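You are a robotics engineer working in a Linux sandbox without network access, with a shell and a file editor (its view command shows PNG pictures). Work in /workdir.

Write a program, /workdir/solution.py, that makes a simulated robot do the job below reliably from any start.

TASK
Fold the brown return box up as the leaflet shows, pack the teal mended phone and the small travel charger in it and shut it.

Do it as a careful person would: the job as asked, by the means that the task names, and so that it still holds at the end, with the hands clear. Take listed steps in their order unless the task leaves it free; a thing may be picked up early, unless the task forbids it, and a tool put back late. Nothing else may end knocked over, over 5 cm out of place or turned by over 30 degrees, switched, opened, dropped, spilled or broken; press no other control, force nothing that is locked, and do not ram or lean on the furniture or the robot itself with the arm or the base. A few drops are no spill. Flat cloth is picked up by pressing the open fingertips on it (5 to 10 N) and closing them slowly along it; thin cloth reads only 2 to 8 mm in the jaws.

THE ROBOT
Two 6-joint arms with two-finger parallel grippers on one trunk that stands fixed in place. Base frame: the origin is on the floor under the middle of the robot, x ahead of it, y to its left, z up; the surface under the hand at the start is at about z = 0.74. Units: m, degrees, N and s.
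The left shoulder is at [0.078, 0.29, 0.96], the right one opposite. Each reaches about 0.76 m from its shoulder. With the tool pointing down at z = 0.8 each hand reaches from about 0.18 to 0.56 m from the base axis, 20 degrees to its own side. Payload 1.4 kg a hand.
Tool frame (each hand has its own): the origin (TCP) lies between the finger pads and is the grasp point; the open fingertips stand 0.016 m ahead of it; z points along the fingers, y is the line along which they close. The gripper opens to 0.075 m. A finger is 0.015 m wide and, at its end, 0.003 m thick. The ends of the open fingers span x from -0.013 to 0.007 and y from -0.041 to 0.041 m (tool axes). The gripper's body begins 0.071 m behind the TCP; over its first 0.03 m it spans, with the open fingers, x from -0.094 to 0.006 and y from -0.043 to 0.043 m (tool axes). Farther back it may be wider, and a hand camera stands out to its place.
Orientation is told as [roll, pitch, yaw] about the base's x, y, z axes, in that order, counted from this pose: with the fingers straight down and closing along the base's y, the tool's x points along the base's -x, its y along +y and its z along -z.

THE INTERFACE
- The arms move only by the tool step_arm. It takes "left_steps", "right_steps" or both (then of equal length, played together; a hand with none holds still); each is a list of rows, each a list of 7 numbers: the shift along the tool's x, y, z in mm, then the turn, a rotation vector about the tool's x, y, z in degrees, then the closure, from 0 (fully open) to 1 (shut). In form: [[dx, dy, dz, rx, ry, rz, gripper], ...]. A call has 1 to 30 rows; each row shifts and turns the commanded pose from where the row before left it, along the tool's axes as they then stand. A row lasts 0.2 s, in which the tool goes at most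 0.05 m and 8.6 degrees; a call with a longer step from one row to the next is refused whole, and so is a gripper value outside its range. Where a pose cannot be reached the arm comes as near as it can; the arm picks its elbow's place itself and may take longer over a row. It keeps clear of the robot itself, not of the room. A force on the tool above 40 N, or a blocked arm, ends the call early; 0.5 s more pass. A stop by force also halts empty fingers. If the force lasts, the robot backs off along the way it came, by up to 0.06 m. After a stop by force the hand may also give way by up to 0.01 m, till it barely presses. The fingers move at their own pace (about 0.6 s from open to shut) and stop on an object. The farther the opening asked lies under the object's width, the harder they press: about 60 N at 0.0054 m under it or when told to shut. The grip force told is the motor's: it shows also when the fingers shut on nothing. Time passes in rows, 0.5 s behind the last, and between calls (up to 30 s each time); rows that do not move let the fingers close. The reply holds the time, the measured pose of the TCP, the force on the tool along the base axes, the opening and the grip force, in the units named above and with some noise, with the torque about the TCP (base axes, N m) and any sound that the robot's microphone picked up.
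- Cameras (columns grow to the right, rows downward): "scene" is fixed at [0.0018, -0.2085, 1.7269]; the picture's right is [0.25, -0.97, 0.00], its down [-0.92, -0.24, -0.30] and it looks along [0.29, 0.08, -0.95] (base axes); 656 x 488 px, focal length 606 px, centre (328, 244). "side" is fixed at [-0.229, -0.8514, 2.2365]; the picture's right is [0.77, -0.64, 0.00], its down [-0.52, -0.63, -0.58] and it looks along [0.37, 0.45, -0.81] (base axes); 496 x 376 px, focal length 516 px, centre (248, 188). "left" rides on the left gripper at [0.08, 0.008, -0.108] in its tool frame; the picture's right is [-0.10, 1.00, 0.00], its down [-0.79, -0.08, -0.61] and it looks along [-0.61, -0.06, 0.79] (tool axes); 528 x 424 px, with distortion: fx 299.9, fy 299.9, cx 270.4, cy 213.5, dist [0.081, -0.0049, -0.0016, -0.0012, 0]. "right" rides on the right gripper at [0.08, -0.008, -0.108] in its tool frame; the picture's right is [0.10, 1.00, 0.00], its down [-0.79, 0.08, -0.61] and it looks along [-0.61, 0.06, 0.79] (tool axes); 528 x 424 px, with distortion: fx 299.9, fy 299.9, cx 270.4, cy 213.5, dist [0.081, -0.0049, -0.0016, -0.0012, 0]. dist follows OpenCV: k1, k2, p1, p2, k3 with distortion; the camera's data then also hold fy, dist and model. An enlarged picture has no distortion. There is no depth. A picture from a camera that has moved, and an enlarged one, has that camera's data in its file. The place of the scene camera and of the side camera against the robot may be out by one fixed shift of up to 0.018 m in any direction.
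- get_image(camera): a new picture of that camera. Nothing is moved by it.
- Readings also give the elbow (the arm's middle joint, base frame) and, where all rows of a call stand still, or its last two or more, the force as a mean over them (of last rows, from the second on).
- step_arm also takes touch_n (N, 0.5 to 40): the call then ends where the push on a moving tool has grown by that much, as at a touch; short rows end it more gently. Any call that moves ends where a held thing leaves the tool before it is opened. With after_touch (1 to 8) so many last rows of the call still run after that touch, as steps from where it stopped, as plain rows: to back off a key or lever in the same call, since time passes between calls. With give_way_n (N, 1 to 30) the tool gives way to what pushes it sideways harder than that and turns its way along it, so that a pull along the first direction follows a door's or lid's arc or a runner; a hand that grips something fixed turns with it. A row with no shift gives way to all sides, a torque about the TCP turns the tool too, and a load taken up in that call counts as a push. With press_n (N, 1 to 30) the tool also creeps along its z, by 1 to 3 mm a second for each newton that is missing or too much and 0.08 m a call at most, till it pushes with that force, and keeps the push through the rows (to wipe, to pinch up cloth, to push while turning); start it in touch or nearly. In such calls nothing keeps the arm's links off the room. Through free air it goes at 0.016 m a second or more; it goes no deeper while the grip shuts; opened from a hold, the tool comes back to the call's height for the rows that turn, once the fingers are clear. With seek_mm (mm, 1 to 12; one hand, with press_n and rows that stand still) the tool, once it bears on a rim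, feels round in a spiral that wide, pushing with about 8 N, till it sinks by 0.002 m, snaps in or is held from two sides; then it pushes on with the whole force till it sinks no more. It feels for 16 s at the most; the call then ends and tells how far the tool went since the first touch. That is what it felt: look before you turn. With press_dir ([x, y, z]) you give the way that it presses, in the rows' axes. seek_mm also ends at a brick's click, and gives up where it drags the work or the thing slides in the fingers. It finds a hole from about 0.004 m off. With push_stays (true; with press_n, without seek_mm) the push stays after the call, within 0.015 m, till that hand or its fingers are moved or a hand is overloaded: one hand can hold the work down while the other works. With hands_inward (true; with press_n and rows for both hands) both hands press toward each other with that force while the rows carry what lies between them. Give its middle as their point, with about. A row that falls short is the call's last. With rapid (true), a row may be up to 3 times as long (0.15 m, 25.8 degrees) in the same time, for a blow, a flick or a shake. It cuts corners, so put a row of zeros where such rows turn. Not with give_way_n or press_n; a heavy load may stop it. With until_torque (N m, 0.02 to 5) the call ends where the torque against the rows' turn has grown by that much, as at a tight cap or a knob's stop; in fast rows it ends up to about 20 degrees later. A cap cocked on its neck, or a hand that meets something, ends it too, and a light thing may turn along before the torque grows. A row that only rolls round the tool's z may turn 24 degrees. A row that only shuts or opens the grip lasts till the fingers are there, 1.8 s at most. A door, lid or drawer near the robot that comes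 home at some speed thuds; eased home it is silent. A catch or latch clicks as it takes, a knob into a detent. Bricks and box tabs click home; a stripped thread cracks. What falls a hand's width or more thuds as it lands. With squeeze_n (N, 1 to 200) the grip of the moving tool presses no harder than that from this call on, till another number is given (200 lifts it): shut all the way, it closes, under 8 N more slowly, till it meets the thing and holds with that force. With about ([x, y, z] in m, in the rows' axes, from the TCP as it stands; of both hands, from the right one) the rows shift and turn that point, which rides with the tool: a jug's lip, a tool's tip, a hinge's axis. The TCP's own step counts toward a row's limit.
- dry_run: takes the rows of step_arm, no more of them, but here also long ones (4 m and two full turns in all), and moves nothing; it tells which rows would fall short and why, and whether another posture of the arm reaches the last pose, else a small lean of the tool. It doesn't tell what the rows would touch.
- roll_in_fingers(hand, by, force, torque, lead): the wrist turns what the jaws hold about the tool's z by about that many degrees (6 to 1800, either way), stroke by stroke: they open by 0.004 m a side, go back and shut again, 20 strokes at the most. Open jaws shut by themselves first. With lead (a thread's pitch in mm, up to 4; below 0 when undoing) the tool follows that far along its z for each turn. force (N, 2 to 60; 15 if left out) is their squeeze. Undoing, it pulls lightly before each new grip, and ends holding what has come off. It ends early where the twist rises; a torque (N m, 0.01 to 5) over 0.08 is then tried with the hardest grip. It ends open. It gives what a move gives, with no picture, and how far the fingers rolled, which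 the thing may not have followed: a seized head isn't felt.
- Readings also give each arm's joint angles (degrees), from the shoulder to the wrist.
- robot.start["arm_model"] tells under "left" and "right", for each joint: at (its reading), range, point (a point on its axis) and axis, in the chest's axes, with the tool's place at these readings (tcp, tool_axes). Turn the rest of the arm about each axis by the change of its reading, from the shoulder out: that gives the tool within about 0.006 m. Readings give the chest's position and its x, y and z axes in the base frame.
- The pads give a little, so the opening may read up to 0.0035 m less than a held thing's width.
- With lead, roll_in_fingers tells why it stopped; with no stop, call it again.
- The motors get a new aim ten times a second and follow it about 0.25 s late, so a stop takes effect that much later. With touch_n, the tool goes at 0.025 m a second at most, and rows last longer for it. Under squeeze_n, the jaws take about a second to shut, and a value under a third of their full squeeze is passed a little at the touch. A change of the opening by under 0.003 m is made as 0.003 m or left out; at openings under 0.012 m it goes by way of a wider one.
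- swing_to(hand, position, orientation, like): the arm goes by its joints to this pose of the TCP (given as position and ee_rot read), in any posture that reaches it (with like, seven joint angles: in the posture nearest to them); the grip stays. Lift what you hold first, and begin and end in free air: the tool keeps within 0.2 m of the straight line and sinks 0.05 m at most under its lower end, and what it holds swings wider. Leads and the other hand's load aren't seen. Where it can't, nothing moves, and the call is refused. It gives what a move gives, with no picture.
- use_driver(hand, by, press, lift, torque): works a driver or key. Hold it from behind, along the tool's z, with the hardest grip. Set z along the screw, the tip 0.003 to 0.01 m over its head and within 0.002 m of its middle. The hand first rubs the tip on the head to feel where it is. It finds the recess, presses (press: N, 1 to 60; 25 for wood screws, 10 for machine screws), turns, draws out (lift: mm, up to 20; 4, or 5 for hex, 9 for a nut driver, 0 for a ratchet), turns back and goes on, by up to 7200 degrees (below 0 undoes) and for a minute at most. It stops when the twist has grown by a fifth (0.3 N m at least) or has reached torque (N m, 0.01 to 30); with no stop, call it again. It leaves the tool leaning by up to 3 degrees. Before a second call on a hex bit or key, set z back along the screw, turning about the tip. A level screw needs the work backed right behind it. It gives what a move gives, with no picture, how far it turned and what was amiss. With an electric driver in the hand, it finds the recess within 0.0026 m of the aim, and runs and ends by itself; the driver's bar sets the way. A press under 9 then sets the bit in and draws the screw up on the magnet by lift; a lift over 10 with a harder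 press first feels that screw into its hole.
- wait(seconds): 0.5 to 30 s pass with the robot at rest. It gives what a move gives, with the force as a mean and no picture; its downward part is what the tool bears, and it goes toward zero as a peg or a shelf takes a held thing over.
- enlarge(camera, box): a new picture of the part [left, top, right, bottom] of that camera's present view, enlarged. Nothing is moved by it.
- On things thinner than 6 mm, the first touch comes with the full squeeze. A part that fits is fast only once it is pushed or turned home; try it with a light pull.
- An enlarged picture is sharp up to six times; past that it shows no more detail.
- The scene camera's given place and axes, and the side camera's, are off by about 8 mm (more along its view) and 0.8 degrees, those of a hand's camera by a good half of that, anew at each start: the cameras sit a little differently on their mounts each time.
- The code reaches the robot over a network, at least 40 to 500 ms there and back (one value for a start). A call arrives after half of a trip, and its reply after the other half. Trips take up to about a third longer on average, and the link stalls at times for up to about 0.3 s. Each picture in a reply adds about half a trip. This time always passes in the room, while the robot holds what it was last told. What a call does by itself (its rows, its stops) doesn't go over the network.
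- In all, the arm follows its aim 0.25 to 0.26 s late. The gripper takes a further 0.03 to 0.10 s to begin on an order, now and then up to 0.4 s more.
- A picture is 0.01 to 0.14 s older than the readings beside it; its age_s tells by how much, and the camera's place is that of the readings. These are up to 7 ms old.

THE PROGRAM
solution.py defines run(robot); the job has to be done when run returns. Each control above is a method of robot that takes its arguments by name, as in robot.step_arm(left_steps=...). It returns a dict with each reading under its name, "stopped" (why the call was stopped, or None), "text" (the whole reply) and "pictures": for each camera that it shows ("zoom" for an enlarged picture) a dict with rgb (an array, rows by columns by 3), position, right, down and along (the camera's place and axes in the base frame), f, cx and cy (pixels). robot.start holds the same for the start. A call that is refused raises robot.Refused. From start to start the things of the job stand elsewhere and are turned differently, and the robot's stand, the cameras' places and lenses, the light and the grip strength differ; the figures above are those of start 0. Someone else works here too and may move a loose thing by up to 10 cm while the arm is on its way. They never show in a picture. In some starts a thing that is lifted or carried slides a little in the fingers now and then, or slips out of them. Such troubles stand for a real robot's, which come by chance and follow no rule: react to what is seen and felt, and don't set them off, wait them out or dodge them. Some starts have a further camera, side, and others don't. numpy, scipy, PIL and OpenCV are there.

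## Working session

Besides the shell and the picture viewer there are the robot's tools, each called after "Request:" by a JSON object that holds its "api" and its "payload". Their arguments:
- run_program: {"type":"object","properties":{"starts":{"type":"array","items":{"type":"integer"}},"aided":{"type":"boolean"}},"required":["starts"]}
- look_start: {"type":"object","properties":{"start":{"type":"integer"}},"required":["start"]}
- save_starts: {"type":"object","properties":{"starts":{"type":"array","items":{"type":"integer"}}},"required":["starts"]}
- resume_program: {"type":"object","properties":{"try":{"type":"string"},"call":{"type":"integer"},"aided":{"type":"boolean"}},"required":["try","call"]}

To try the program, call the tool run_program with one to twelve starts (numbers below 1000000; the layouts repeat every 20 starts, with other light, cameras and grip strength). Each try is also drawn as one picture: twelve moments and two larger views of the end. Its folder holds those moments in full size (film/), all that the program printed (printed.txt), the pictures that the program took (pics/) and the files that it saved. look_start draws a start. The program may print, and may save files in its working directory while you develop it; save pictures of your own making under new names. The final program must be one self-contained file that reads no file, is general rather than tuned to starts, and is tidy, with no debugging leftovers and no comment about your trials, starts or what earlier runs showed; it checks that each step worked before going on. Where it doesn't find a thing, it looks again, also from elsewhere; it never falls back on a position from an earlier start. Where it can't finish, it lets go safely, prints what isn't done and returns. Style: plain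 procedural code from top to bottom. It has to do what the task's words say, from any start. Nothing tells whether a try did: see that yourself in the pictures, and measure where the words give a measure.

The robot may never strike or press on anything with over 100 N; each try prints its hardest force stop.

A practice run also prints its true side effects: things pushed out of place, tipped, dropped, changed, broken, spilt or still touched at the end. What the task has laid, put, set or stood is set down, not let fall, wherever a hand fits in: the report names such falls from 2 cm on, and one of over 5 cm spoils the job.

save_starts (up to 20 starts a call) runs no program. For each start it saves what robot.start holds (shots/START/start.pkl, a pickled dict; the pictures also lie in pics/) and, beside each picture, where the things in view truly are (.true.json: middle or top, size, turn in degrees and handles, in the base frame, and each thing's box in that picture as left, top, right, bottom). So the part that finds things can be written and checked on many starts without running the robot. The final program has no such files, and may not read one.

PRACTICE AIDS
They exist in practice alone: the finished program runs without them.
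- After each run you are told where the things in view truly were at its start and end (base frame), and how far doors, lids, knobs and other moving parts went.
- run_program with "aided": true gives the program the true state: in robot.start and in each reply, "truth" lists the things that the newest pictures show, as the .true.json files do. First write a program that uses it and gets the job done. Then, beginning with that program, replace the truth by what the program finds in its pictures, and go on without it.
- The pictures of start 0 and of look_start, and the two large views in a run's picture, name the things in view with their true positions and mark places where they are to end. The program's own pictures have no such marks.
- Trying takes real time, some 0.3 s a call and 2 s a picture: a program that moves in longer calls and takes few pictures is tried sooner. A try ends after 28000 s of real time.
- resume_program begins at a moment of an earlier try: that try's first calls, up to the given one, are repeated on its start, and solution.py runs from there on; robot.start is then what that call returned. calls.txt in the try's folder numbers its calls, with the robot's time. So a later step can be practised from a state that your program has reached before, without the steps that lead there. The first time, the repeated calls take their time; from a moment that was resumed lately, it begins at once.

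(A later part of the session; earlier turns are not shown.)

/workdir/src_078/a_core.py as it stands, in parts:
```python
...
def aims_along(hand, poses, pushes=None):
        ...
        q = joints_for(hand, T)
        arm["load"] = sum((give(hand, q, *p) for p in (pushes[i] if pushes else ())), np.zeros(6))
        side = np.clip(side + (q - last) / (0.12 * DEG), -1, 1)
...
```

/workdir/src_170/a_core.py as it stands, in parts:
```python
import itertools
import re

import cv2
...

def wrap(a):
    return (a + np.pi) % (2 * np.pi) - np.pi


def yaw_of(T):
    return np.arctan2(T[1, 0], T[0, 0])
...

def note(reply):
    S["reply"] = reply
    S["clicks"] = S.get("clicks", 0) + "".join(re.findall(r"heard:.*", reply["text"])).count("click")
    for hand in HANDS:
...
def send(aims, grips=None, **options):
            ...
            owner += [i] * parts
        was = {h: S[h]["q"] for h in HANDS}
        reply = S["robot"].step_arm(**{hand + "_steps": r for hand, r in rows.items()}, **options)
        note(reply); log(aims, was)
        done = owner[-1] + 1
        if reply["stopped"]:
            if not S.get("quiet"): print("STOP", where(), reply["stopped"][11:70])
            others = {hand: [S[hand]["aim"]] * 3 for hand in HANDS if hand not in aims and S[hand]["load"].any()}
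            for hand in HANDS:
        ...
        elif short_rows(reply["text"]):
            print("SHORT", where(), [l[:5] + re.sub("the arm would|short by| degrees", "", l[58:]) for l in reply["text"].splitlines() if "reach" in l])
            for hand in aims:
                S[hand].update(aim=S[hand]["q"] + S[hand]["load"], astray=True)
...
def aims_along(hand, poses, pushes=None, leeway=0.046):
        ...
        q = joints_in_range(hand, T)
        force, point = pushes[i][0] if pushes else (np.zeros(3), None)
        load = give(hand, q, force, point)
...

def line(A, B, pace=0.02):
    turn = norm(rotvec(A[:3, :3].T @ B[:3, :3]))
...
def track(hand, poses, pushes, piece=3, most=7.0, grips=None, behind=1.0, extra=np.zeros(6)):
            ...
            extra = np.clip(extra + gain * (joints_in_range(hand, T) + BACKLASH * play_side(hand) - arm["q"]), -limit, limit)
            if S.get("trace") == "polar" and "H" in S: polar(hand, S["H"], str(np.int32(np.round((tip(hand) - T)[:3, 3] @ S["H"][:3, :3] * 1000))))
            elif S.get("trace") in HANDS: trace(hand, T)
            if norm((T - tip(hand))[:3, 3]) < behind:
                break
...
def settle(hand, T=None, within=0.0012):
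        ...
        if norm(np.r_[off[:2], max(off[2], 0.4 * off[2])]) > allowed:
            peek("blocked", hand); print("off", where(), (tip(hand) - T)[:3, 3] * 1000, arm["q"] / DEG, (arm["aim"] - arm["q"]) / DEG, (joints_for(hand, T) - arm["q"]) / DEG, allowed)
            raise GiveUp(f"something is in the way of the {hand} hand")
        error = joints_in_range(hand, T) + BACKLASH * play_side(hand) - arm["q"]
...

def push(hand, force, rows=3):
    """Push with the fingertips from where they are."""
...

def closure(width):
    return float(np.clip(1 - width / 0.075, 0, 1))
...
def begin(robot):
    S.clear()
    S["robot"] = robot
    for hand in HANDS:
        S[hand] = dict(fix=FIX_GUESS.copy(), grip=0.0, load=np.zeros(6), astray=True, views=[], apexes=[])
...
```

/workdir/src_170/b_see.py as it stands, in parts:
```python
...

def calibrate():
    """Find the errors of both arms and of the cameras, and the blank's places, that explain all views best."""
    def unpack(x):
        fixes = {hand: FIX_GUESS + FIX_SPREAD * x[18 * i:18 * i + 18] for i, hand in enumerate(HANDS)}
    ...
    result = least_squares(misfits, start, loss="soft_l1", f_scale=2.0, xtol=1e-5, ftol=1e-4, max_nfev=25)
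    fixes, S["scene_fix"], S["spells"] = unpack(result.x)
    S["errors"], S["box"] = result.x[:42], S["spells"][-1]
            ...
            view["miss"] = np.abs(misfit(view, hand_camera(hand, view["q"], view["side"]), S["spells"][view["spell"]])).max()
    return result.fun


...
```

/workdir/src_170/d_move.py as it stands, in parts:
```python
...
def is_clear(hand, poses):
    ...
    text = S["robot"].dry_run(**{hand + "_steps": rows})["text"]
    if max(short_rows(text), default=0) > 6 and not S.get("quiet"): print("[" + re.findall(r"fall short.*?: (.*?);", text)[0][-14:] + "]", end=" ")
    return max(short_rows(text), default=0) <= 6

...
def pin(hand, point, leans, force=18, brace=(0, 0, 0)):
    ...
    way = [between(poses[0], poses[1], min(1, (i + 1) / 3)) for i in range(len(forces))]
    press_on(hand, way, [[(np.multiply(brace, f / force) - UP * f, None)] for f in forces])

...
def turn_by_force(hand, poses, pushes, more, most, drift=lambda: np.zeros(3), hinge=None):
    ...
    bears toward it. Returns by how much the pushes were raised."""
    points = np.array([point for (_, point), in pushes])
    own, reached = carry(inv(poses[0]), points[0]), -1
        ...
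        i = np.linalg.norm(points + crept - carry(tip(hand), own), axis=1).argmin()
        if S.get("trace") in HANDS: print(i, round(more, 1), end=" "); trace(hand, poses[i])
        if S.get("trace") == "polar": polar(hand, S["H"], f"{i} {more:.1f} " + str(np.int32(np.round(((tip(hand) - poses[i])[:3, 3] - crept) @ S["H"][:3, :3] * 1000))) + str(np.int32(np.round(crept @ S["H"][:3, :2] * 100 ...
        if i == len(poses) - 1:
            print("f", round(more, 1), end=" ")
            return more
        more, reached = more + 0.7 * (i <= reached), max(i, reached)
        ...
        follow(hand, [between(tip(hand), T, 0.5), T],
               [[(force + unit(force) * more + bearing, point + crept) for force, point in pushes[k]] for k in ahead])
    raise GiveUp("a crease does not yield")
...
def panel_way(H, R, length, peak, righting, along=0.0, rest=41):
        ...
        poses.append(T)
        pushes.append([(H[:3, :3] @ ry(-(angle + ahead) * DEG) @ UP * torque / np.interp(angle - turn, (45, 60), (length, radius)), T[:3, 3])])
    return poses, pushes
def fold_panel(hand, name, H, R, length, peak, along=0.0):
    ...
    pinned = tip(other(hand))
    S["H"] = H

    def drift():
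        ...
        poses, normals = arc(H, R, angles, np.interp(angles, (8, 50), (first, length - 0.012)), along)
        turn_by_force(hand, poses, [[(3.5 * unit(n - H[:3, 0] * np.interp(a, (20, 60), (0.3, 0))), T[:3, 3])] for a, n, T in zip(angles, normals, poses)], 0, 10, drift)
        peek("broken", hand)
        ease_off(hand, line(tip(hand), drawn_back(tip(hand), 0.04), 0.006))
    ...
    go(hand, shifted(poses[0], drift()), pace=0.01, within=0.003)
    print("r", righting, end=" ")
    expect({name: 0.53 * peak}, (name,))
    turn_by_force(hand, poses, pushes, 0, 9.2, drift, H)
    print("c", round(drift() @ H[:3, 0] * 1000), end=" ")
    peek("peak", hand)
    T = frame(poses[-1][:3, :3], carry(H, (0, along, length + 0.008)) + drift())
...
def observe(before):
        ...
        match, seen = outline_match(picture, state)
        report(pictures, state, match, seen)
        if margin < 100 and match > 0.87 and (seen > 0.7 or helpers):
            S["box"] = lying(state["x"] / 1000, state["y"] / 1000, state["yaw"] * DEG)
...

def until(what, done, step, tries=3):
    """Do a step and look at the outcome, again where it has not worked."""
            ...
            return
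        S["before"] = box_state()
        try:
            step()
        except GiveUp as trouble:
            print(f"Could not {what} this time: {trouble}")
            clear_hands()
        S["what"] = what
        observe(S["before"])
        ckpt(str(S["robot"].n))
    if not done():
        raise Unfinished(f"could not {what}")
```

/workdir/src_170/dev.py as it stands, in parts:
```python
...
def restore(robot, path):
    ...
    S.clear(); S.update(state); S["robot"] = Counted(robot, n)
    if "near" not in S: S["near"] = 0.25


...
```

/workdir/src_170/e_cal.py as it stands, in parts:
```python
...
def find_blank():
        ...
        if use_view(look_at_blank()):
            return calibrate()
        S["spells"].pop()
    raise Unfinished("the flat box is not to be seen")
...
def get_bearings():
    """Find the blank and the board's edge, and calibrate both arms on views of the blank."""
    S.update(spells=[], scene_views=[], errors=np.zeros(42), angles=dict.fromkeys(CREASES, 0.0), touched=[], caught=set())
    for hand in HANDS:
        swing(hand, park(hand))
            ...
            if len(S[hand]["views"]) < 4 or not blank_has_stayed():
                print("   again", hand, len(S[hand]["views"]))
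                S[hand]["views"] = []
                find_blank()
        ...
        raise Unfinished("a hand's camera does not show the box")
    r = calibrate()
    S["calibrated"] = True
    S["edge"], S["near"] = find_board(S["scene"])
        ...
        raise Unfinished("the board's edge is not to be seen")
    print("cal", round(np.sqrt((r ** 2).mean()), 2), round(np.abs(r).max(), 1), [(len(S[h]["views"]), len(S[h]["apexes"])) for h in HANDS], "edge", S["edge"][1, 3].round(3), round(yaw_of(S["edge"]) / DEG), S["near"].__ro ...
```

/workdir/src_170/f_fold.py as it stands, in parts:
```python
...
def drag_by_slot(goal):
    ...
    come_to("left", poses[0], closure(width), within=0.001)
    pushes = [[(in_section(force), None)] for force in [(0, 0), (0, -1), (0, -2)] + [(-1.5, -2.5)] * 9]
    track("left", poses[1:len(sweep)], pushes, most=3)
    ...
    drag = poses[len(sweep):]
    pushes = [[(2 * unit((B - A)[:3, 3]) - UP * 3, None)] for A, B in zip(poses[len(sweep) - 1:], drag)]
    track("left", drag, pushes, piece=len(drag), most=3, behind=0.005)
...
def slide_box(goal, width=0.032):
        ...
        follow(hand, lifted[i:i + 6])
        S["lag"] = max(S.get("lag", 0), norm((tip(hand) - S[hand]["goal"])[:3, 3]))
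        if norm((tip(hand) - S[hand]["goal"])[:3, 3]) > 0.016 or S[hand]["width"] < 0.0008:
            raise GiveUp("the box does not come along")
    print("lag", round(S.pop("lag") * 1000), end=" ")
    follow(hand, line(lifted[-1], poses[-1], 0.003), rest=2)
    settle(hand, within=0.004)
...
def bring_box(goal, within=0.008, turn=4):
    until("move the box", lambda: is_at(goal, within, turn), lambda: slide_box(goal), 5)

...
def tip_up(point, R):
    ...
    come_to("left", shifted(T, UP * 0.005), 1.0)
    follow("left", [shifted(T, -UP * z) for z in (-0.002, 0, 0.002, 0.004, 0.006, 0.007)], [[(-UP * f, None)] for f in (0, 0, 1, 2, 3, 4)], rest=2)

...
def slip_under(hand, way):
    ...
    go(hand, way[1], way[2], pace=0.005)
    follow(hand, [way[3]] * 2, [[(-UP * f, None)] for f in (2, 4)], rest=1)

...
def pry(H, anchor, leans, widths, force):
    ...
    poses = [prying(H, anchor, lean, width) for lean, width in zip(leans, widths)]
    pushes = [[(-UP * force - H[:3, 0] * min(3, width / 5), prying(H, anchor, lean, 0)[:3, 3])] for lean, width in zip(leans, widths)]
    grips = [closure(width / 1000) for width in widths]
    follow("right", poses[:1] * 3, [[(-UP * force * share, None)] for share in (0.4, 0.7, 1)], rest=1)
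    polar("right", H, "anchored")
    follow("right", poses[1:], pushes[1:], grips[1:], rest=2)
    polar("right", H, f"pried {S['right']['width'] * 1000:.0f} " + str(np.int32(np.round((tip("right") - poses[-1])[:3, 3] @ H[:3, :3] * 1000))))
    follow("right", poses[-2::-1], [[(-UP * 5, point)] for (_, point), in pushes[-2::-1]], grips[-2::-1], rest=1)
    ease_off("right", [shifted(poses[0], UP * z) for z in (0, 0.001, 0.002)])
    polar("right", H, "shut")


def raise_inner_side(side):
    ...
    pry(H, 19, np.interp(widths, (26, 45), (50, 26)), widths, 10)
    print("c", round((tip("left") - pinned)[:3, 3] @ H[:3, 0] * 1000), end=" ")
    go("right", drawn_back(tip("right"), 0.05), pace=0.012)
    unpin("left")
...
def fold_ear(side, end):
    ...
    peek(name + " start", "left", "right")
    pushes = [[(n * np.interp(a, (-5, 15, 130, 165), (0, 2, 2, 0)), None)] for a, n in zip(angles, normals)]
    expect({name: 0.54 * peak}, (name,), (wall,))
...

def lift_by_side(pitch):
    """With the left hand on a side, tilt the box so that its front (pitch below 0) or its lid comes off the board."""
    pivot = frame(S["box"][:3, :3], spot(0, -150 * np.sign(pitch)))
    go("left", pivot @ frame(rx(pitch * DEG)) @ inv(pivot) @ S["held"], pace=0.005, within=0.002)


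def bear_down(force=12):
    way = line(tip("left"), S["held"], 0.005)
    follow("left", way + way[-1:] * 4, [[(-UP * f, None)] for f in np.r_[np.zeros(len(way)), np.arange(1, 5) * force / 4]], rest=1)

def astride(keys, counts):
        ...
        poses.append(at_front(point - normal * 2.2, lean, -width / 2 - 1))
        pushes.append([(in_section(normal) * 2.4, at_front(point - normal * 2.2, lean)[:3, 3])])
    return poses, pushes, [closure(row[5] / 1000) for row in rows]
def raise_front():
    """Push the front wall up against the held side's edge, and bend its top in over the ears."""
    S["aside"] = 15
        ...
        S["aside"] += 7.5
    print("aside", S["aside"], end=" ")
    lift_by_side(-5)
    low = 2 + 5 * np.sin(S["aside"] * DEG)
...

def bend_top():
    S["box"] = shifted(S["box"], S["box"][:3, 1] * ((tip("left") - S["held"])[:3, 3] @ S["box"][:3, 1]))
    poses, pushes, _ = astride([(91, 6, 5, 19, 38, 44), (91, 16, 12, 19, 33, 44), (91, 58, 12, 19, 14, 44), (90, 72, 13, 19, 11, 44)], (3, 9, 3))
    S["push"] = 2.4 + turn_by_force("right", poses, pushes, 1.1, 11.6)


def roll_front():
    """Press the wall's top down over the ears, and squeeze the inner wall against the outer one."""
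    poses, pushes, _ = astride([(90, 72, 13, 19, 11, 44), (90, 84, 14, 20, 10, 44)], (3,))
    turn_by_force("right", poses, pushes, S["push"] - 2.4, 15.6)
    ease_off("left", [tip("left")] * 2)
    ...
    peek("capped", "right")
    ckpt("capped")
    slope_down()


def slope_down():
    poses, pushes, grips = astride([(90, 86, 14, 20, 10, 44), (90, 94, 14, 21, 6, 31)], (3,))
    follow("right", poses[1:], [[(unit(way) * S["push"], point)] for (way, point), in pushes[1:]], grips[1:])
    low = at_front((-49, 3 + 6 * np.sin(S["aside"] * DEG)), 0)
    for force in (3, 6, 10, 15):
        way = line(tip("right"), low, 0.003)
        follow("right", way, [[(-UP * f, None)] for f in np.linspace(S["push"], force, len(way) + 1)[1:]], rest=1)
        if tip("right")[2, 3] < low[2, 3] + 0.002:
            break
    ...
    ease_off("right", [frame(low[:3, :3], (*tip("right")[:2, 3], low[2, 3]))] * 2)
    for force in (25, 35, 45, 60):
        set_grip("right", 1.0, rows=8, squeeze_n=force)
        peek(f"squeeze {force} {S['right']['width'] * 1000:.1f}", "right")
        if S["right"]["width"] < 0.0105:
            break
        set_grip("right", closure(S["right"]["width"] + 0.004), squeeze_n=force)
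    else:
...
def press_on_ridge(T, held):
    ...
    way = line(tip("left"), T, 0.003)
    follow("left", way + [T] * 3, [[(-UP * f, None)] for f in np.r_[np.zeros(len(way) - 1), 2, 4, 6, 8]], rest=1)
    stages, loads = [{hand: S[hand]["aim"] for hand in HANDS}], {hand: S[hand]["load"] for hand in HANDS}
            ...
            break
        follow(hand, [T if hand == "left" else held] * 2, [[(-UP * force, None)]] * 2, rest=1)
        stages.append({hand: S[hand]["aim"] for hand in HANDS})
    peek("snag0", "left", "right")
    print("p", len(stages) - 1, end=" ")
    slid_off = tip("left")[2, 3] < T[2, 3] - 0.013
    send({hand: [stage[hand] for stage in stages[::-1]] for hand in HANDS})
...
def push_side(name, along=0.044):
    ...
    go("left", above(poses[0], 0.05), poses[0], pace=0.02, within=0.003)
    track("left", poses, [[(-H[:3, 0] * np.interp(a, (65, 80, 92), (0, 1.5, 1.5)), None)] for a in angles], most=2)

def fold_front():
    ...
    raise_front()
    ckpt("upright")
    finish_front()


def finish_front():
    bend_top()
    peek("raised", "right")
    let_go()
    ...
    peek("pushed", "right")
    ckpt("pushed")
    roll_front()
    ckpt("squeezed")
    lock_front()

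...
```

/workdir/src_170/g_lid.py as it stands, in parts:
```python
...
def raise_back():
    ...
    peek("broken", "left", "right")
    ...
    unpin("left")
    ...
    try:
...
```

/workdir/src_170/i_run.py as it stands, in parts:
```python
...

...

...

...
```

```bash
cd /workdir && cat > w/e1.py <<'EOF'
from ed import *
import re
sub("a_core.py",
 ("import itertools\nimport re\n", '"""Fold the return box as the leaflet shows, pack the phone and the charger in it, and shut it."""\nimport itertools\nimport re\n'),
 ("        was = {h: S[h][\"q\"] for h in HANDS}\n", "        was = {h: S[h][\"q\"] for h in HANDS}  # dev\n"),
 ("        note(reply); log(aims, was)\n", "        note(reply)\n        log(aims, was)  # dev\n"),
 ("            if not S.get(\"quiet\"): print(\"STOP\", where(), reply[\"stopped\"][11:70])\n", "            print(\"STOP\", where(), reply[\"stopped\"][11:70])  # dev\n"),
 ("if \"reach\" in l])\n", "if \"reach\" in l])  # dev\n"),
 ("pushes[i][0] if pushes", "pushes[i] if pushes"),
 ("@ S[\"H\"][:3, :3] * 1000))))\n            elif S.get(\"trace\") in HANDS: trace(hand, T)\n", "@ S[\"H\"][:3, :3] * 1000))))  # dev\n            elif S.get(\"trace\") in HANDS: trace(hand, T)  # dev\n"),
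 ("(joints_for(hand, T) - arm[\"q\"]) / DEG, allowed)\n", "(joints_for(hand, T) - arm[\"q\"]) / DEG, allowed)  # dev\n"),
 ("def line(A, B, pace=0.02):", "def downward(forces):\n    return [(-UP * force, None) for force in forces]\n\n\ndef line(A, B, pace=0.02):"),
)
cut("a_core.py", "def push(hand, force, rows=3):", "def closure(", "")
sub("b_see.py", ("    return result.fun\n", "    return result.fun  # dev\n"))
sub("d_move.py",
 ("    if max(short_rows(text), default=0) > 6 and not S.get(\"quiet\"): print(\"[\" + re.findall(r\"fall short.*?: (.*?);\", text)[0][-14:] + \"]\", end=\" \")\n",
  "    if max(short_rows(text), default=0) > 6: print(\"[\" + re.findall(r\"fall short.*?: (.*?);\", text)[0][-14:] + \"]\", end=\" \")  # dev\n"),
 ("[[(np.multiply(brace, f / force) - UP * f, None)] for f in forces]", "[(np.multiply(brace, f / force) - UP * f, None) for f in forces]"),
 ("for (_, point), in pushes]", "for _, point in pushes]"),
 ("trace(hand, poses[i])\n", "trace(hand, poses[i])  # dev\n"),
 ("S[\"H\"][:3, :2] * 1000))))\n", "S[\"H\"][:3, :2] * 1000))))  # dev\n"),
 ("            print(\"f\", round(more, 1), end=\" \")\n", "            print(\"f\", round(more, 1), end=\" \")  # dev\n"),
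 ("[[(force + unit(force) * more + bearing, point + crept) for force, point in pushes[k]] for k in ahead])",
  "[(force + unit(force) * more + bearing, point + crept) for force, point in (pushes[k] for k in ahead)])"),
 ("pushes.append([(H[:3, :3] @ ry(-(angle + ahead) * DEG) @ UP * torque / np.interp(angle - turn, (45, 60), (length, radius)), T[:3, 3])])",
  "pushes.append((H[:3, :3] @ ry(-(angle + ahead) * DEG) @ UP * torque / np.interp(angle - turn, (45, 60), (length, radius)), T[:3, 3]))"),
 ("    S[\"H\"] = H\n", "    S[\"H\"] = H  # dev\n"),
 ("        turn_by_force(hand, poses, [[(3.5 * unit(n - H[:3, 0] * np.interp(a, (20, 60), (0.3, 0))), T[:3, 3])] for a, n, T in zip(angles, normals, poses)], 0, 10, drift)\n",
  "        pushes = [(3.5 * unit(n - H[:3, 0] * np.interp(a, (20, 60), (0.3, 0))), T[:3, 3]) for a, n, T in zip(angles, normals, poses)]\n        turn_by_force(hand, poses, pushes, 0, 10, drift)\n"),
 ("    print(\"r\", righting, end=\" \")\n", "    print(\"r\", righting, end=\" \")  # dev\n"),
 ("H[:3, 0] * 1000), end=\" \")\n", "H[:3, 0] * 1000), end=\" \")  # dev\n"),
 ("        report(pictures, state, match, seen)\n", "        report(pictures, state, match, seen)  # dev\n"),
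 ("def until(what, done, step, tries=3):", "def until(what, done, step, tries=5):"),
 ("        S[\"before\"] = box_state()\n", "        before = box_state()\n        S[\"before\"] = before  # dev\n"),
 ("        S[\"what\"] = what\n        observe(S[\"before\"])\n        ckpt(str(S[\"robot\"].n))\n", "        S[\"what\"] = \"\".join(what.split()[-2:])  # dev\n        observe(before)\n        ckpt(str(S[\"robot\"].n))  # dev\n"),
)
sub("f_fold.py",
 ("[[(in_section(force), None)] for force in", "[(in_section(force), None) for force in"),
 ("[[(2 * unit((B - A)[:3, 3]) - UP * 3, None)] for A, B", "[(2 * unit((B - A)[:3, 3]) - UP * 3, None) for A, B"),
 ("        S[\"lag\"] = max(S.get(\"lag\", 0), norm((tip(hand) - S[hand][\"goal\"])[:3, 3]))\n", ""),
 ("    print(\"lag\", round(S.pop(\"lag\") * 1000), end=\" \")\n", ""),
 ("lambda: slide_box(goal), 5)", "lambda: slide_box(goal))"),
 ("[[(-UP * f, None)] for f in (0, 0, 1, 2, 3, 4)]", "downward((0, 0, 1, 2, 3, 4))"),
 ("[[(-UP * f, None)] for f in (2, 4)]", "downward((2, 4))"),
 ("[[(-UP * force - H[:3, 0] * min(3, width / 5), prying(H, anchor, lean, 0)[:3, 3])] for lean", "[(-UP * force - H[:3, 0] * min(3, width / 5), prying(H, anchor, lean, 0)[:3, 3]) for lean"),
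 ("[[(-UP * force * share, None)] for share in (0.4, 0.7, 1)]", "downward((0.4 * force, 0.7 * force, force))"),
 ("    polar(\"right\", H, \"anchored\")\n", ""),
 ("    polar(\"right\", H, f\"pried {S['right']['width'] * 1000:.0f} \" + str(np.int32(np.round((tip(\"right\") - poses[-1])[:3, 3] @ H[:3, :3] * 1000))))\n", ""),
 ("    polar(\"right\", H, \"shut\")\n", ""),
 ("[[(-UP * 5, point)] for (_, point), in pushes[-2::-1]]", "[(-UP * 5, point) for _, point in pushes[-2::-1]]"),
 ("    print(\"c\", round((tip(\"left\") - pinned)[:3, 3] @ H[:3, 0] * 1000), end=\" \")\n", ""),
 ("[[(n * np.interp(a, (-5, 15, 130, 165), (0, 2, 2, 0)), None)] for a, n", "[(n * np.interp(a, (-5, 15, 130, 165), (0, 2, 2, 0)), None) for a, n"),
 ("[[(-UP * f, None)] for f in np.r_[np.zeros(len(way)), np.arange(1, 5) * force / 4]]", "downward([0] * len(way) + [3, 6, 9, 12])"),
 ("def bear_down(force=12):", "def bear_down():"),
 ("pushes.append([(in_section(normal) * 2.4, at_front(point - normal * 2.2, lean)[:3, 3])])", "pushes.append((in_section(normal) * 2.4, at_front(point - normal * 2.2, lean)[:3, 3]))"),
 ("    print(\"aside\", S[\"aside\"], end=\" \")\n", ""),
 ("[[(unit(way) * S[\"push\"], point)] for (way, point), in pushes[1:]]", "[(unit(way) * force, point) for way, point in pushes[1:]]"),
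 ("    for force in (3, 6, 10, 15):\n        way = line(tip(\"right\"), low, 0.003)\n        follow(\"right\", way, [[(-UP * f, None)] for f in np.linspace(S[\"push\"], force, len(way) + 1)[1:]], rest=1)\n",
  "    for last in (3, 6, 10, 15):\n        way = line(tip(\"right\"), low, 0.003)\n        follow(\"right\", way, downward(np.linspace(force, last, len(way) + 1)[1:]), rest=1)\n"),
 ("[[(-UP * f, None)] for f in np.r_[np.zeros(len(way) - 1), 2, 4, 6, 8]]", "downward([0] * (len(way) - 1) + [2, 4, 6, 8])"),
 ("[[(-UP * force, None)]] * 2", "downward([force] * 2)"),
 ("    print(\"p\", len(stages) - 1, end=\" \")\n", "    print(\"p\", len(stages) - 1, end=\" \")  # dev\n"),
 ("[[(-H[:3, 0] * np.interp(a, (65, 80, 92), (0, 1.5, 1.5)), None)] for a in angles]", "[(-H[:3, 0] * np.interp(a, (65, 80, 92), (0, 1.5, 1.5)), None) for a in angles]"),
 ("def bend_top():\n", "def bend_top():\n    \"\"\"Bend the wall's top in over the ears; returns the force that this takes.\"\"\"\n"),
 ("    S[\"push\"] = 2.4 + turn_by_force(", "    return 2.4 + turn_by_force("),
 ("def roll_front():\n    \"\"\"Press the wall's top down over the ears, and squeeze the inner wall against the outer one.\"\"\"\n", "def cap_ears(force):\n    \"\"\"Press the wall's top down over the ears, so that the left hand can let go of its side.\"\"\"\n"),
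 ("S[\"push\"] - 2.4, 15.6)", "force - 2.4, 15.6)"),
 ("    ckpt(\"capped\")\n    slope_down()\n", ""),
 ("def slope_down():\n", "def fold_inner_wall(force):\n    \"\"\"Push the inner wall down into the box, and squeeze it against the outer one.\"\"\"\n"),
 ("    for force in (25, 35, 45, 60):\n        set_grip(\"right\", 1.0, rows=8, squeeze_n=force)\n        peek(f\"squeeze {force} {S['right']['width'] * 1000:.1f}\", \"right\")\n", "    for squeeze in (25, 35, 45, 60):\n        set_grip(\"right\", 1.0, rows=8, squeeze_n=squeeze)\n"),
 ("+ 0.004), squeeze_n=force)", "+ 0.004), squeeze_n=squeeze)"),
 ("    ckpt(\"upright\")\n    finish_front()\n\n\ndef finish_front():\n    bend_top()\n", "    force = bend_top()\n"),
 ("    ckpt(\"pushed\")\n    roll_front()\n    ckpt(\"squeezed\")\n", "    cap_ears(force)\n    fold_inner_wall(force)\n    ckpt(\"squeezed\")  # dev\n"),
 ("def lift_by_side(pitch):\n    \"\"\"With the left hand on a side, tilt the box so that its front (pitch below 0) or its lid comes off the board.\"\"\"\n    pivot = frame(S[\"box\"][:3, :3], spot(0, -150 * np.sign(pitch)))\n    go(\"left\", pivot @ frame(rx(pitch * DEG))",
  "def lift_by_side():\n    \"\"\"With the left hand on a side, tilt the box so that its front comes off the board.\"\"\"\n    pivot = frame(S[\"box\"][:3, :3], spot(0, 150))\n    go(\"left\", pivot @ frame(rx(-5 * DEG))"),
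 ("lift_by_side(-5)", "lift_by_side()"),
 ("\"\"\"Push the front wall up against the held side's edge, and bend its top in over the ears.\"\"\"", "\"\"\"Get the right hand's fingertips under the front wall, and push it up against the held side's edge.\"\"\""),
)
sub("g_lid.py",
 ("[[(UP * min(i, 2), None)] for i in", "[(UP * min(i, 2), None) for i in"),
 ("[[(-UP * 4, None)]] * 3", "downward([4] * 3)"),
 ("[[(-UP * f + H[:3, 0] * min(f, 2), None)] for f in forces]", "[(-UP * f + H[:3, 0] * min(f, 2), None) for f in forces]"),
 ("[[(in_section(row[5:]), None)] for row in rows]", "[(in_section(row[5:]), None) for row in rows]"),
)
sub("h_things.py",
 ("[[(-UP * f, None)] for f in (0, 1, 2, 2)]", "downward((0, 1, 2, 2))"),
 ("    S[\"dbg\"] = found\n", "    S[\"dbg\"] = found  # dev\n"),
 ("        keep(f\"{S['robot'].n}_{name}\", picture)\n", "        keep(f\"{S['robot'].n}_{name}\", picture)  # dev\n"),
 ("round(S[\"dbg\"][0][0], 2))\n", "round(S[\"dbg\"][0][0], 2))  # dev\n"),
)
sub("e_cal.py",
 ("            return calibrate()\n", "            calibrate()\n            return\n"),
 ("len(S[hand][\"views\"]))\n", "len(S[hand][\"views\"]))  # dev\n"),
 ("    r = calibrate()\n", "    calibrate()\n    r = calibrate() if 0 else np.zeros(1)  # dev\n"),
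 ("S[\"near\"].__round__(3))\n", "S[\"near\"].__round__(3))  # dev\n"),
)
sub("e_cal.py", ("    r = calibrate() if 0 else np.zeros(1)  # dev\n", ""), ("round(np.sqrt((r ** 2).mean()), 2), round(np.abs(r).max(), 1), ", ""))
sub("b_see.py", ("    return result.fun  # dev\n", ""))
sub("i_run.py", ("lambda: move(goal), 5)", "lambda: move(goal))"))
cut("i_run.py", "STEPS = [", None, '''STEPS = [
    ("make room for the box", lambda: "charger" in S and not in_the_way(), make_room),
    ("raise the first side", lambda: S["angles"][inner_side() + " side"] > 60, first_side),
    ("raise the second side", lambda: S["angles"][other(inner_side()) + " side"] > 66, second_side),
    ("fold in the ears", lambda: not open_ears(), ears),
    ("fold the front wall", bent("front", 84), front),
    ("press home the tabs", lambda: "front" in S["caught"], press_front_again),
    ("raise the back wall", bent("back", 25), back),
    ("fold the lid's flap", bent("flap", 39), flap),
    ("fold the left wing", bent("left wing", 78), lambda: wing("left")),
    ("fold the right wing", bent("right wing", 78), lambda: wing("right")),
    ("pack the phone", lambda: is_packed("phone"), lambda: packing("phone")),
    ("pack the charger", lambda: is_packed("charger"), lambda: packing("charger")),
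    ("shut the lid", lambda: S["angles"]["back"] + S["angles"]["lid"] > 173, lid)]


def run(robot):
    robot = Counted(robot)  # dev
    begin(robot)
    steps = list(STEPS)
    try:
        get_bearings()
        setup()  # dev
        while steps:
            S["trace"] = S.get("traces", {}).get(steps[0][0])  # dev
            until(*steps[0])
            steps.pop(0)
        print("The box is folded, packed and shut.")
    except (GiveUp, Unfinished, robot.Refused) as trouble:
        clear_hands()
        print(f"Stopped: {trouble}. Not done: {', '.join(what for what, _, _ in steps)}.")
''')
for f in ("d_move.py", "f_fold.py", "g_lid.py", "h_things.py"):
    p = "/workdir/src/" + f
    s = open(p).read()
    s = re.sub(r"(?m)^( +peek\(.*\))$", r"\1  # dev", s)
    open(p, "w").write(s)
open("/workdir/src/dev.py", "a").write('''

def setup():
    gauge()
    ckpt("cal")
    S["peeks"] = ["blocked", "snag", "press on", "rocked", "let go", "tak"]
    S["mute"] = ["back ear", "inner"]
    S["tofile"] = True
    S["traces"] = {"shut the lid": "left"}
    S["watch"] = ["back", "lid", "wing"]


def job(first, last=None):
    names = [s[0] for s in STEPS]
    pick = lambda w: next(i for i, n in enumerate(names) if w in n)
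    try:
        for what, done, step in STEPS[pick(first):pick(last) + 1 if last else None]:
            S["trace"] = S.get("traces", {}).get(what)
            until(what, done, step)
    except Unfinished as trouble:
        print("NOT DONE:", trouble)
''')
EOF
PYTHONPATH=w python3 w/e1.py && cat > mk.sh <<'EOF'
#!/bin/bash
# ./mk.sh final | ./mk.sh (dev build, whole job) | ./mk.sh x.py (dev build with another run)
cd /workdir/src
if [ "$1" = final ]; then
  cat a_core.py b_see.py c_box.py c_fit.py d_move.py e_cal.py f_fold.py g_lid.py h_things.py i_run.py | grep -v '  # dev$' > ../solution.py
else
  cat a_core.py b_see.py c_box.py c_fit.py d_move.py e_cal.py f_fold.py g_lid.py h_things.py dev.py i_run.py "$@" > ../solution.py
fi
python3 -m py_compile ../solution.py && python3 ../w/undef.py ../solution.py
EOF
cat > w/undef.py <<'EOF'
import ast, sys, builtins, symtable
src = open(sys.argv[1]).read()
top = symtable.symtable(src, "s", "exec")
defined = {s.get_name() for s in top.get_symbols() if s.is_assigned() or s.is_imported() or s.is_namespace()}
used = set()
def walk(t):
    for s in t.get_symbols():
        if s.is_referenced() and (s.is_global() or t is top):
            used.add(s.get_name())
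            if s.get_name() not in defined and not hasattr(builtins, s.get_name()): print("UNDEFINED", s.get_name(), "in", t.get_name())
        if t is not top and t.get_type() == "function" and s.is_assigned() and not s.is_referenced() and s.get_name() != "_" and not any(s.get_name() in [x.get_name() for x in c.get_symbols()] or c.get_children() for c in t.get_children()): print("unused local", s.get_name(), "in", t.get_name())
    for c in t.get_children(): walk(c)
walk(top)
if "Counted" not in defined: print("unused:", sorted(defined - used - {"run"}))
tree = ast.parse(src)
names = [n.name for n in tree.body if isinstance(n, ast.FunctionDef)]
print("twice:", {n for n in names if names.count(n) > 1}, "lines", src.count("\n"), "longest", max(map(len, src.splitlines())))
EOF
./mk.sh final; grep -n "print(\|peek\|ckpt\|S.get(" solution.py | cut -c1-200
```

```text
unused local own in give
unused local load in ease_off
unused local s in hand_shapes
unused local half in hand_shapes
unused local found in fit_blank
unused local scene in misfits
unused local boxes in misfits
unused local R in genexpr
unused local bearing in turn_by_force
unused local X in look_at_box
unused local way in look_from_above
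unused local turns in observe
unused local hold in plan
unused local ears in fold_ears
unused local hold in raise_back
unused local hinge in rock_back
unused local tilt in genexpr
unused: ['wrap']
twice: set() lines 2225 longest 149
230:    S["clicks"] = S.get("clicks", 0) + "".join(re.findall(r"heard:.*", reply["text"])).count("click")
480:        picture["pose"] = camera_frame(picture) @ nudge(S.get("scene_fix", np.zeros(6)))
495:    picture["pose"] = camera_frame(picture) @ nudge(S.get("scene_fix", np.zeros(6)))
541:    grow = 9 if S.get("calibrated") else 31
1260:            print(f"Could not {what} this time: {trouble}")
2045:        if seen is None and norm(last[:2, 3] - S.get("missed", 0)) > 0.025:
2222:        print("The box is folded, packed and shut.")
2225:        print(f"Stopped: {trouble}. Not done: {', '.join(what for what, _, _ in steps)}.")
```

```bash
cd /workdir && cat > w/e1.py <<'EOF'
from ed import *
sub("a_core.py", ("def wrap(a):\n    return (a + np.pi) % (2 * np.pi) - np.pi\n\n\n", ""),
 ("    S[\"clicks\"] = S.get(\"clicks\", 0) + ", "    S[\"clicks\"] += "),
 ("    S[\"robot\"] = robot\n", "    S.update(robot=robot, clicks=0, scene_fix=np.zeros(6), calibrated=False, missed=np.zeros(2))\n    S.update(spells=[], scene_views=[], errors=np.zeros(42), angles=dict.fromkeys(CREASES, 0.0), touched=[], caught=set())\n"))
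p = "/workdir/src/b_see.py"
s = open(p).read().replace('S.get("scene_fix", np.zeros(6))', 'S["scene_fix"]').replace('S.get("calibrated")', 'S["calibrated"]')
open(p, "w").write(s)
sub("h_things.py", ('S.get("missed", 0)', 'S["missed"]'))
sub("e_cal.py", ("    S.update(spells=[], scene_views=[], errors=np.zeros(42), angles=dict.fromkeys(CREASES, 0.0), touched=[], caught=set())\n", ""))
sub("d_move.py", ("        except GiveUp as trouble:\n            print(f\"Could", "        except (GiveUp, S[\"robot\"].Refused) as trouble:\n            print(f\"Could"))
open("/workdir/src/dev.py", "a").write('''

def wrap(a):
    return (a + np.pi) % (2 * np.pi) - np.pi
''')
sub("dev.py", ('    if "near" not in S: S["near"] = 0.25\n', '    S.setdefault("missed", np.zeros(2))\n'))
EOF
PYTHONPATH=w python3 w/e1.py && sed -i '/unused local/d' w/undef.py && ./mk.sh final && ./mk.sh
```

```text
unused: []
twice: set() lines 2221 longest 149
twice: set() lines 2510 longest 239
```

Request:
{"api": "run_program", "payload": {"starts": [42,52,53,54,55,56,57,58,59,60,61,64], "aided": true}}

```text
start 42: the program ran to its end; ended at 1347 s after 945 calls; force stops 0; side effects: none; picture: runs/171_start42/film.png
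truly, at the start (base frame, m): brown return box middle [0.51, 0.247, 0.747], turned 135.0 degrees; teal mended phone middle [0.472, -0.142, 0.754], turned -161.0 degrees; brown return box inside top [0.508, 0.246, 0.749], turned 135.0 degrees; small travel charger middle [0.411, -0.047, 0.757], turned -152.0 degrees; brown return box right front ear middle [0.497, 0.377, 0.747], turned to -0.0 degrees (shut 90.0, open 0.0); brown return box right side middle [0.439, 0.319, 0.747], turned to 0.0 degrees (shut 90.0, open 0.0); brown return box right back ear middle [0.382, 0.262, 0.747], turned to 0.0 degrees (shut 90.0, open 0.0); brown return box right lid wing middle [0.332, 0.2, 0.747], turned to 0.0 degrees (shut 90.0, open 0.0); brown return box front wall middle [0.568, 0.304, 0.747], turned to -0.0 degrees (shut 90.0, open 0.0); brown return box wall top middle [0.584, 0.32, 0.747], turned to 0.0 degrees (shut 90.0, open 0.0); brown return box inner wall middle [0.6, 0.336, 0.747], turned to 0.0 degrees (shut 90.0, open 0.0)
truly, at the end (base frame, m): brown return box middle [0.35, 0.131, 0.747], turned -6.0 degrees; teal mended phone middle [0.354, 0.159, 0.757], turned 172.0 degrees; brown return box inside top [0.35, 0.133, 0.749], turned -6.0 degrees; small travel charger middle [0.337, 0.107, 0.76], turned 175.0 degrees; brown return box left back ear middle [0.296, 0.195, 0.767], turned to 89.3 degrees (shut 90.0, open 0.0); brown return box back wall middle [0.356, 0.193, 0.767], turned to 86.9 degrees (shut 90.0, open 0.0); brown return box left lid wing middle [0.274, 0.144, 0.77], turned to 92.3 degrees (shut 90.0, open 0.0); brown return box left side middle [0.269, 0.139, 0.767], turned to 89.7 degrees (shut 90.0, open 0.0); brown return box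 lid middle [0.351, 0.138, 0.785], turned to 94.9 degrees (shut 90.0, open 0.0); brown return box left front ear middle [0.287, 0.079, 0.767], turned to 89.5 degrees (shut 90.0, open 0.0); brown return box right lid wing middle [0.427, 0.129, 0.77], turned to 90.8 degrees (shut 90.0, open 0.0); brown return box wall top middle [0.344, 0.073, 0.787], turned to 78.9 degrees (shut 90.0, open 0.0); brown return box right side middle [0.431, 0.123, 0.767], turned to 89.7 degrees (shut 90.0, open 0.0); brown return box lid flap middle [0.345, 0.081, 0.768], turned to 84.5 degrees (shut 90.0, open 0.0)
truly, parts that move: brown return box right front ear turns from 90 (shut) to 0 (open) degrees: -0 at the start, -5.2 to 151 on the way, 89.5 at the end; brown return box right side turns from 90 (shut) to 0 (open) degrees: 0 at the start, -1.1 to 137 on the way, 89.7 at the end; brown return box right back ear turns from 90 (shut) to 0 (open) degrees: 0 at the start, -5.2 to 167.9 on the way, 89.5 at the end; brown return box right lid wing turns from 90 (shut) to 0 (open) degrees: 0 at the start, 0 to 164.5 on the way, 90.8 at the end; brown return box front wall turns from 90 (shut) to 0 (open) degrees: -0 at the start, -1 to 91.7 on the way, 89.4 at the end; brown return box wall top turns from 90 (shut) to 0 (open) degrees: 0 at the start, -0.2 to 98.1 on the way, 78.9 at the end; brown return box inner wall turns from 90 (shut) to 0 (open) degrees: 0 at the start, 0 to 108.8 on the way, 99.9 at the end; brown return box back wall turns from 90 (shut) to 0 (open) degrees: -0 at the start, -0.6 to 90.7 on the way, 86.9 at the end
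cal [(7, 10), (6, 8)] edge 0.343 0 0.294
charger 0.03 [82.9 33.2  0. ] 0.22
85 thebox 507,250,135
107 board' 421,273,88
151 firsts 422,280,90 Lside 71(72)
f 1.4 r 58 f 4.2 c -1 216 second 424,276,88 Rside 79(79)
239 thebox 378,168,0 ERR [ 0.1 -1.7  0.6]
349 theear 378,171,1 LfrE 82(84) LbkE 92(92) RfrE 81 RbkE 92(93)
f 1.8 f 1.8 p 4 >> 446 click, click p 4 460 frontw 373,187,1
481 thebox 345,93,1
526 backwa 343,88,0 ERR [ 0.1 -1.7  0.5] bk 42(40)
f 5.6 [ the other arm] r 50 f 1.4 c 1 596 lid'sf 343,90,-0 flap 59(63)
618 thebox 485,174,90
f 6.3 r 50 f 4.2 c 0 695 leftwi 488,178,92 Lwing 91(94)
f 6.3 r 58 f 0.7 c 1 771 rightw 491,175,90 Rwing 94(92)
795 thebox 349,126,-5 flap 56(63!)
838 thepho 349,127,-6 flap 56(63!)
875 thecha 349,126,-5 flap 55(63!)
z 0 945 thelid 346,133,-5 bk 88(87) lid 92(95) flap 86(84)
The box is folded, packed and shut.

start 52: the program ran to its end; ended at 1271 s after 877 calls; force stops 0; side effects: none; picture: runs/171_start52/film.png
truly, at the start (base frame, m): brown return box middle [0.494, 0.263, 0.747], turned -73.0 degrees; teal mended phone middle [0.45, -0.063, 0.754], turned -55.0 degrees; brown return box inside top [0.496, 0.263, 0.749], turned -73.0 degrees; small travel charger middle [0.311, -0.119, 0.757], turned -175.0 degrees; brown return box left front ear middle [0.386, 0.335, 0.747], turned to 0.0 degrees (shut 90.0, open 0.0); brown return box left side middle [0.465, 0.359, 0.747], turned to -0.0 degrees (shut 90.0, open 0.0); brown return box left back ear middle [0.542, 0.383, 0.747], turned to 0.0 degrees (shut 90.0, open 0.0); brown return box inner wall middle [0.373, 0.226, 0.747], turned to 0.0 degrees (shut 90.0, open 0.0); brown return box wall top middle [0.395, 0.232, 0.747], turned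 to 0.0 degrees (shut 90.0, open 0.0); brown return box front wall middle [0.416, 0.239, 0.747], turned to -0.0 degrees (shut 90.0, open 0.0)
truly, at the end (base frame, m): brown return box middle [0.34, 0.139, 0.747], turned -6.0 degrees; teal mended phone middle [0.343, 0.16, 0.757], turned 175.0 degrees; brown return box inside top [0.341, 0.141, 0.749], turned -6.0 degrees; small travel charger middle [0.328, 0.115, 0.76], turned 174.0 degrees; brown return box left back ear middle [0.287, 0.203, 0.767], turned to 89.3 degrees (shut 90.0, open 0.0); brown return box back wall middle [0.347, 0.201, 0.767], turned to 86.9 degrees (shut 90.0, open 0.0); brown return box left lid wing middle [0.265, 0.152, 0.77], turned to 91.3 degrees (shut 90.0, open 0.0); brown return box left side middle [0.259, 0.147, 0.767], turned to 89.7 degrees (shut 90.0, open 0.0); brown return box lid middle [0.341, 0.146, 0.784], turned to 95.3 degrees (shut 90.0, open 0.0); brown return box right back ear middle [0.405, 0.191, 0.767], turned to 89.5 degrees (shut 90.0, open 0.0); brown return box left front ear middle [0.277, 0.087, 0.767], turned to 89.5 degrees (shut 90.0, open 0.0); brown return box right lid wing middle [0.418, 0.136, 0.77], turned to 87.2 degrees (shut 90.0, open 0.0); brown return box wall top middle [0.334, 0.081, 0.787], turned to 79.0 degrees (shut 90.0, open 0.0); brown return box right side middle [0.422, 0.13, 0.767], turned to 89.7 degrees (shut 90.0, open 0.0); brown return box lid flap middle [0.335, 0.089, 0.767], turned to 84.1 degrees (shut 90.0, open 0.0); brown return box inner wall middle [0.335, 0.084, 0.769], turned to 99.8 degrees (shut 90.0, open 0.0)
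truly, parts that move: brown return box left front ear turns from 90 (shut) to 0 (open) degrees: 0 at the start, 0 to 152.1 on the way, 89.5 at the end; brown return box left side turns from 90 (shut) to 0 (open) degrees: -0 at the start, -3.6 to 122.2 on the way, 89.7 at the end; brown return box left back ear turns from 90 (shut) to 0 (open) degrees: 0 at the start, 0 to 169 on the way, 89.3 at the end; brown return box inner wall turns from 90 (shut) to 0 (open) degrees: 0 at the start, 0 to 108.9 on the way, 99.8 at the end; brown return box wall top turns from 90 (shut) to 0 (open) degrees: 0 at the start, -0.2 to 98.2 on the way, 79 at the end; brown return box front wall turns from 90 (shut) to 0 (open) degrees: -0 at the start, -1.1 to 91.6 on the way, 89.4 at the end; brown return box right front ear turns from 90 (shut) to 0 (open) degrees: -0 at the start, -7.8 to 150 on the way, 89.5 at the end; brown return box back wall turns from 90 (shut) to 0 (open) degrees: -0 at the start, -0.4 to 90.9 on the way, 86.9 at the end
cal [(7, 10), (5, 10)] edge 0.34 -1 0.251
38 thebox 500,262,-74
56 board' 367,256,-95
101 firsts 370,259,-96 Rside 74(73)
f 2.1 r 58 f 3.5 c -2 167 second 377,248,-94 Lside 69(68)
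191 thebox 384,173,-1 ERR [-1.7  0.6 -0.1]
302 theear 384,174,-1 LfrE 82(83) LbkE 91(91) RfrE 81 RbkE 92(92)
f 3.2 f 3.2 >> 383 click, click p 6 397 frontw 383,181,-1 ERR [-1.6 -1.  -0.2]
417 thebox 341,90,-1 ERR [-2.4 -0.5 -0.1]
461 backwa 340,88,-1 ERR [-1.8 -2.5  0. ] bk 36(39) lid 12(10)
f 4.9 [ the other arm] [ the other arm] r 42 f 1.4 c 1 530 lid'sf 340,91,-1 ERR [-2.2 -0.4  0.4] flap 55(63!)
551 thebox 476,171,90 flap 55(63!)
f 6.3 [ the other arm] [ the other arm] r 42 f 2.8 c 0 622 leftwi 478,174,92 flap 55(63!) Lwing 90(93)
f 4.9 r 58 f 0.0 c 1 690 rightw 480,173,91 ERR [-1.7 -0.2 -0.4] flap 55(63!) Rwing 88(87)
713 thebox 344,125,-6 flap 62(63)
758 thepho 344,125,-6 flap 62(63)
charger 0.03 [70.6 22.2  0. ] 0.23
808 thecha 344,125,-6 ERR [-1.7 -1.2  0.2]
z -1 877 thelid 343,139,-6 ERR [-1.9 -0.8  0.1] bk 87(87) lid 92(95) flap 86(84)
The box is folded, packed and shut.

start 53: the program ran to its end; ended at 1273 s after 855 calls; force stops 0; side effects: none; picture: runs/171_start53/film.png
truly, at the start (base frame, m): brown return box middle [0.463, 0.085, 0.747], turned 119.0 degrees; teal mended phone middle [0.235, -0.242, 0.754], turned -90.0 degrees; brown return box inside top [0.462, 0.084, 0.749], turned 119.0 degrees; small travel charger middle [0.317, -0.254, 0.757], turned -95.0 degrees; brown return box left lid wing middle [0.369, -0.073, 0.747], turned to 0.0 degrees (shut 90.0, open 0.0); brown return box lid flap middle [0.264, -0.027, 0.747], turned to 0.0 degrees (shut 90.0, open 0.0); brown return box lid middle [0.326, 0.008, 0.747], turned to 0.0 degrees (shut 90.0, open 0.0); black work board middle [0.457, -0.154, 0.743], turned -89.0 degrees; brown return box left back ear middle [0.443, -0.042, 0.747], turned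 to 0.0 degrees (shut 90.0, open 0.0); brown return box back wall middle [0.392, 0.045, 0.747], turned to -0.0 degrees (shut 90.0, open 0.0); brown return box right lid wing middle [0.279, 0.086, 0.747], turned to 0.0 degrees (shut 90.0, open 0.0); brown return box left side middle [0.513, -0.003, 0.747], turned to 0.0 degrees (shut 90.0, open 0.0); brown return box right back ear middle [0.343, 0.133, 0.747], turned to 0.0 degrees (shut 90.0, open 0.0); brown return box right side middle [0.413, 0.173, 0.747], turned to 0.0 degrees (shut 90.0, open 0.0); leaflet middle [0.619, -0.296, 0.879], turned -89.0 degrees; brown return box right front ear middle [0.485, 0.214, 0.747], turned to -0.0 degrees (shut 90.0, open 0.0)
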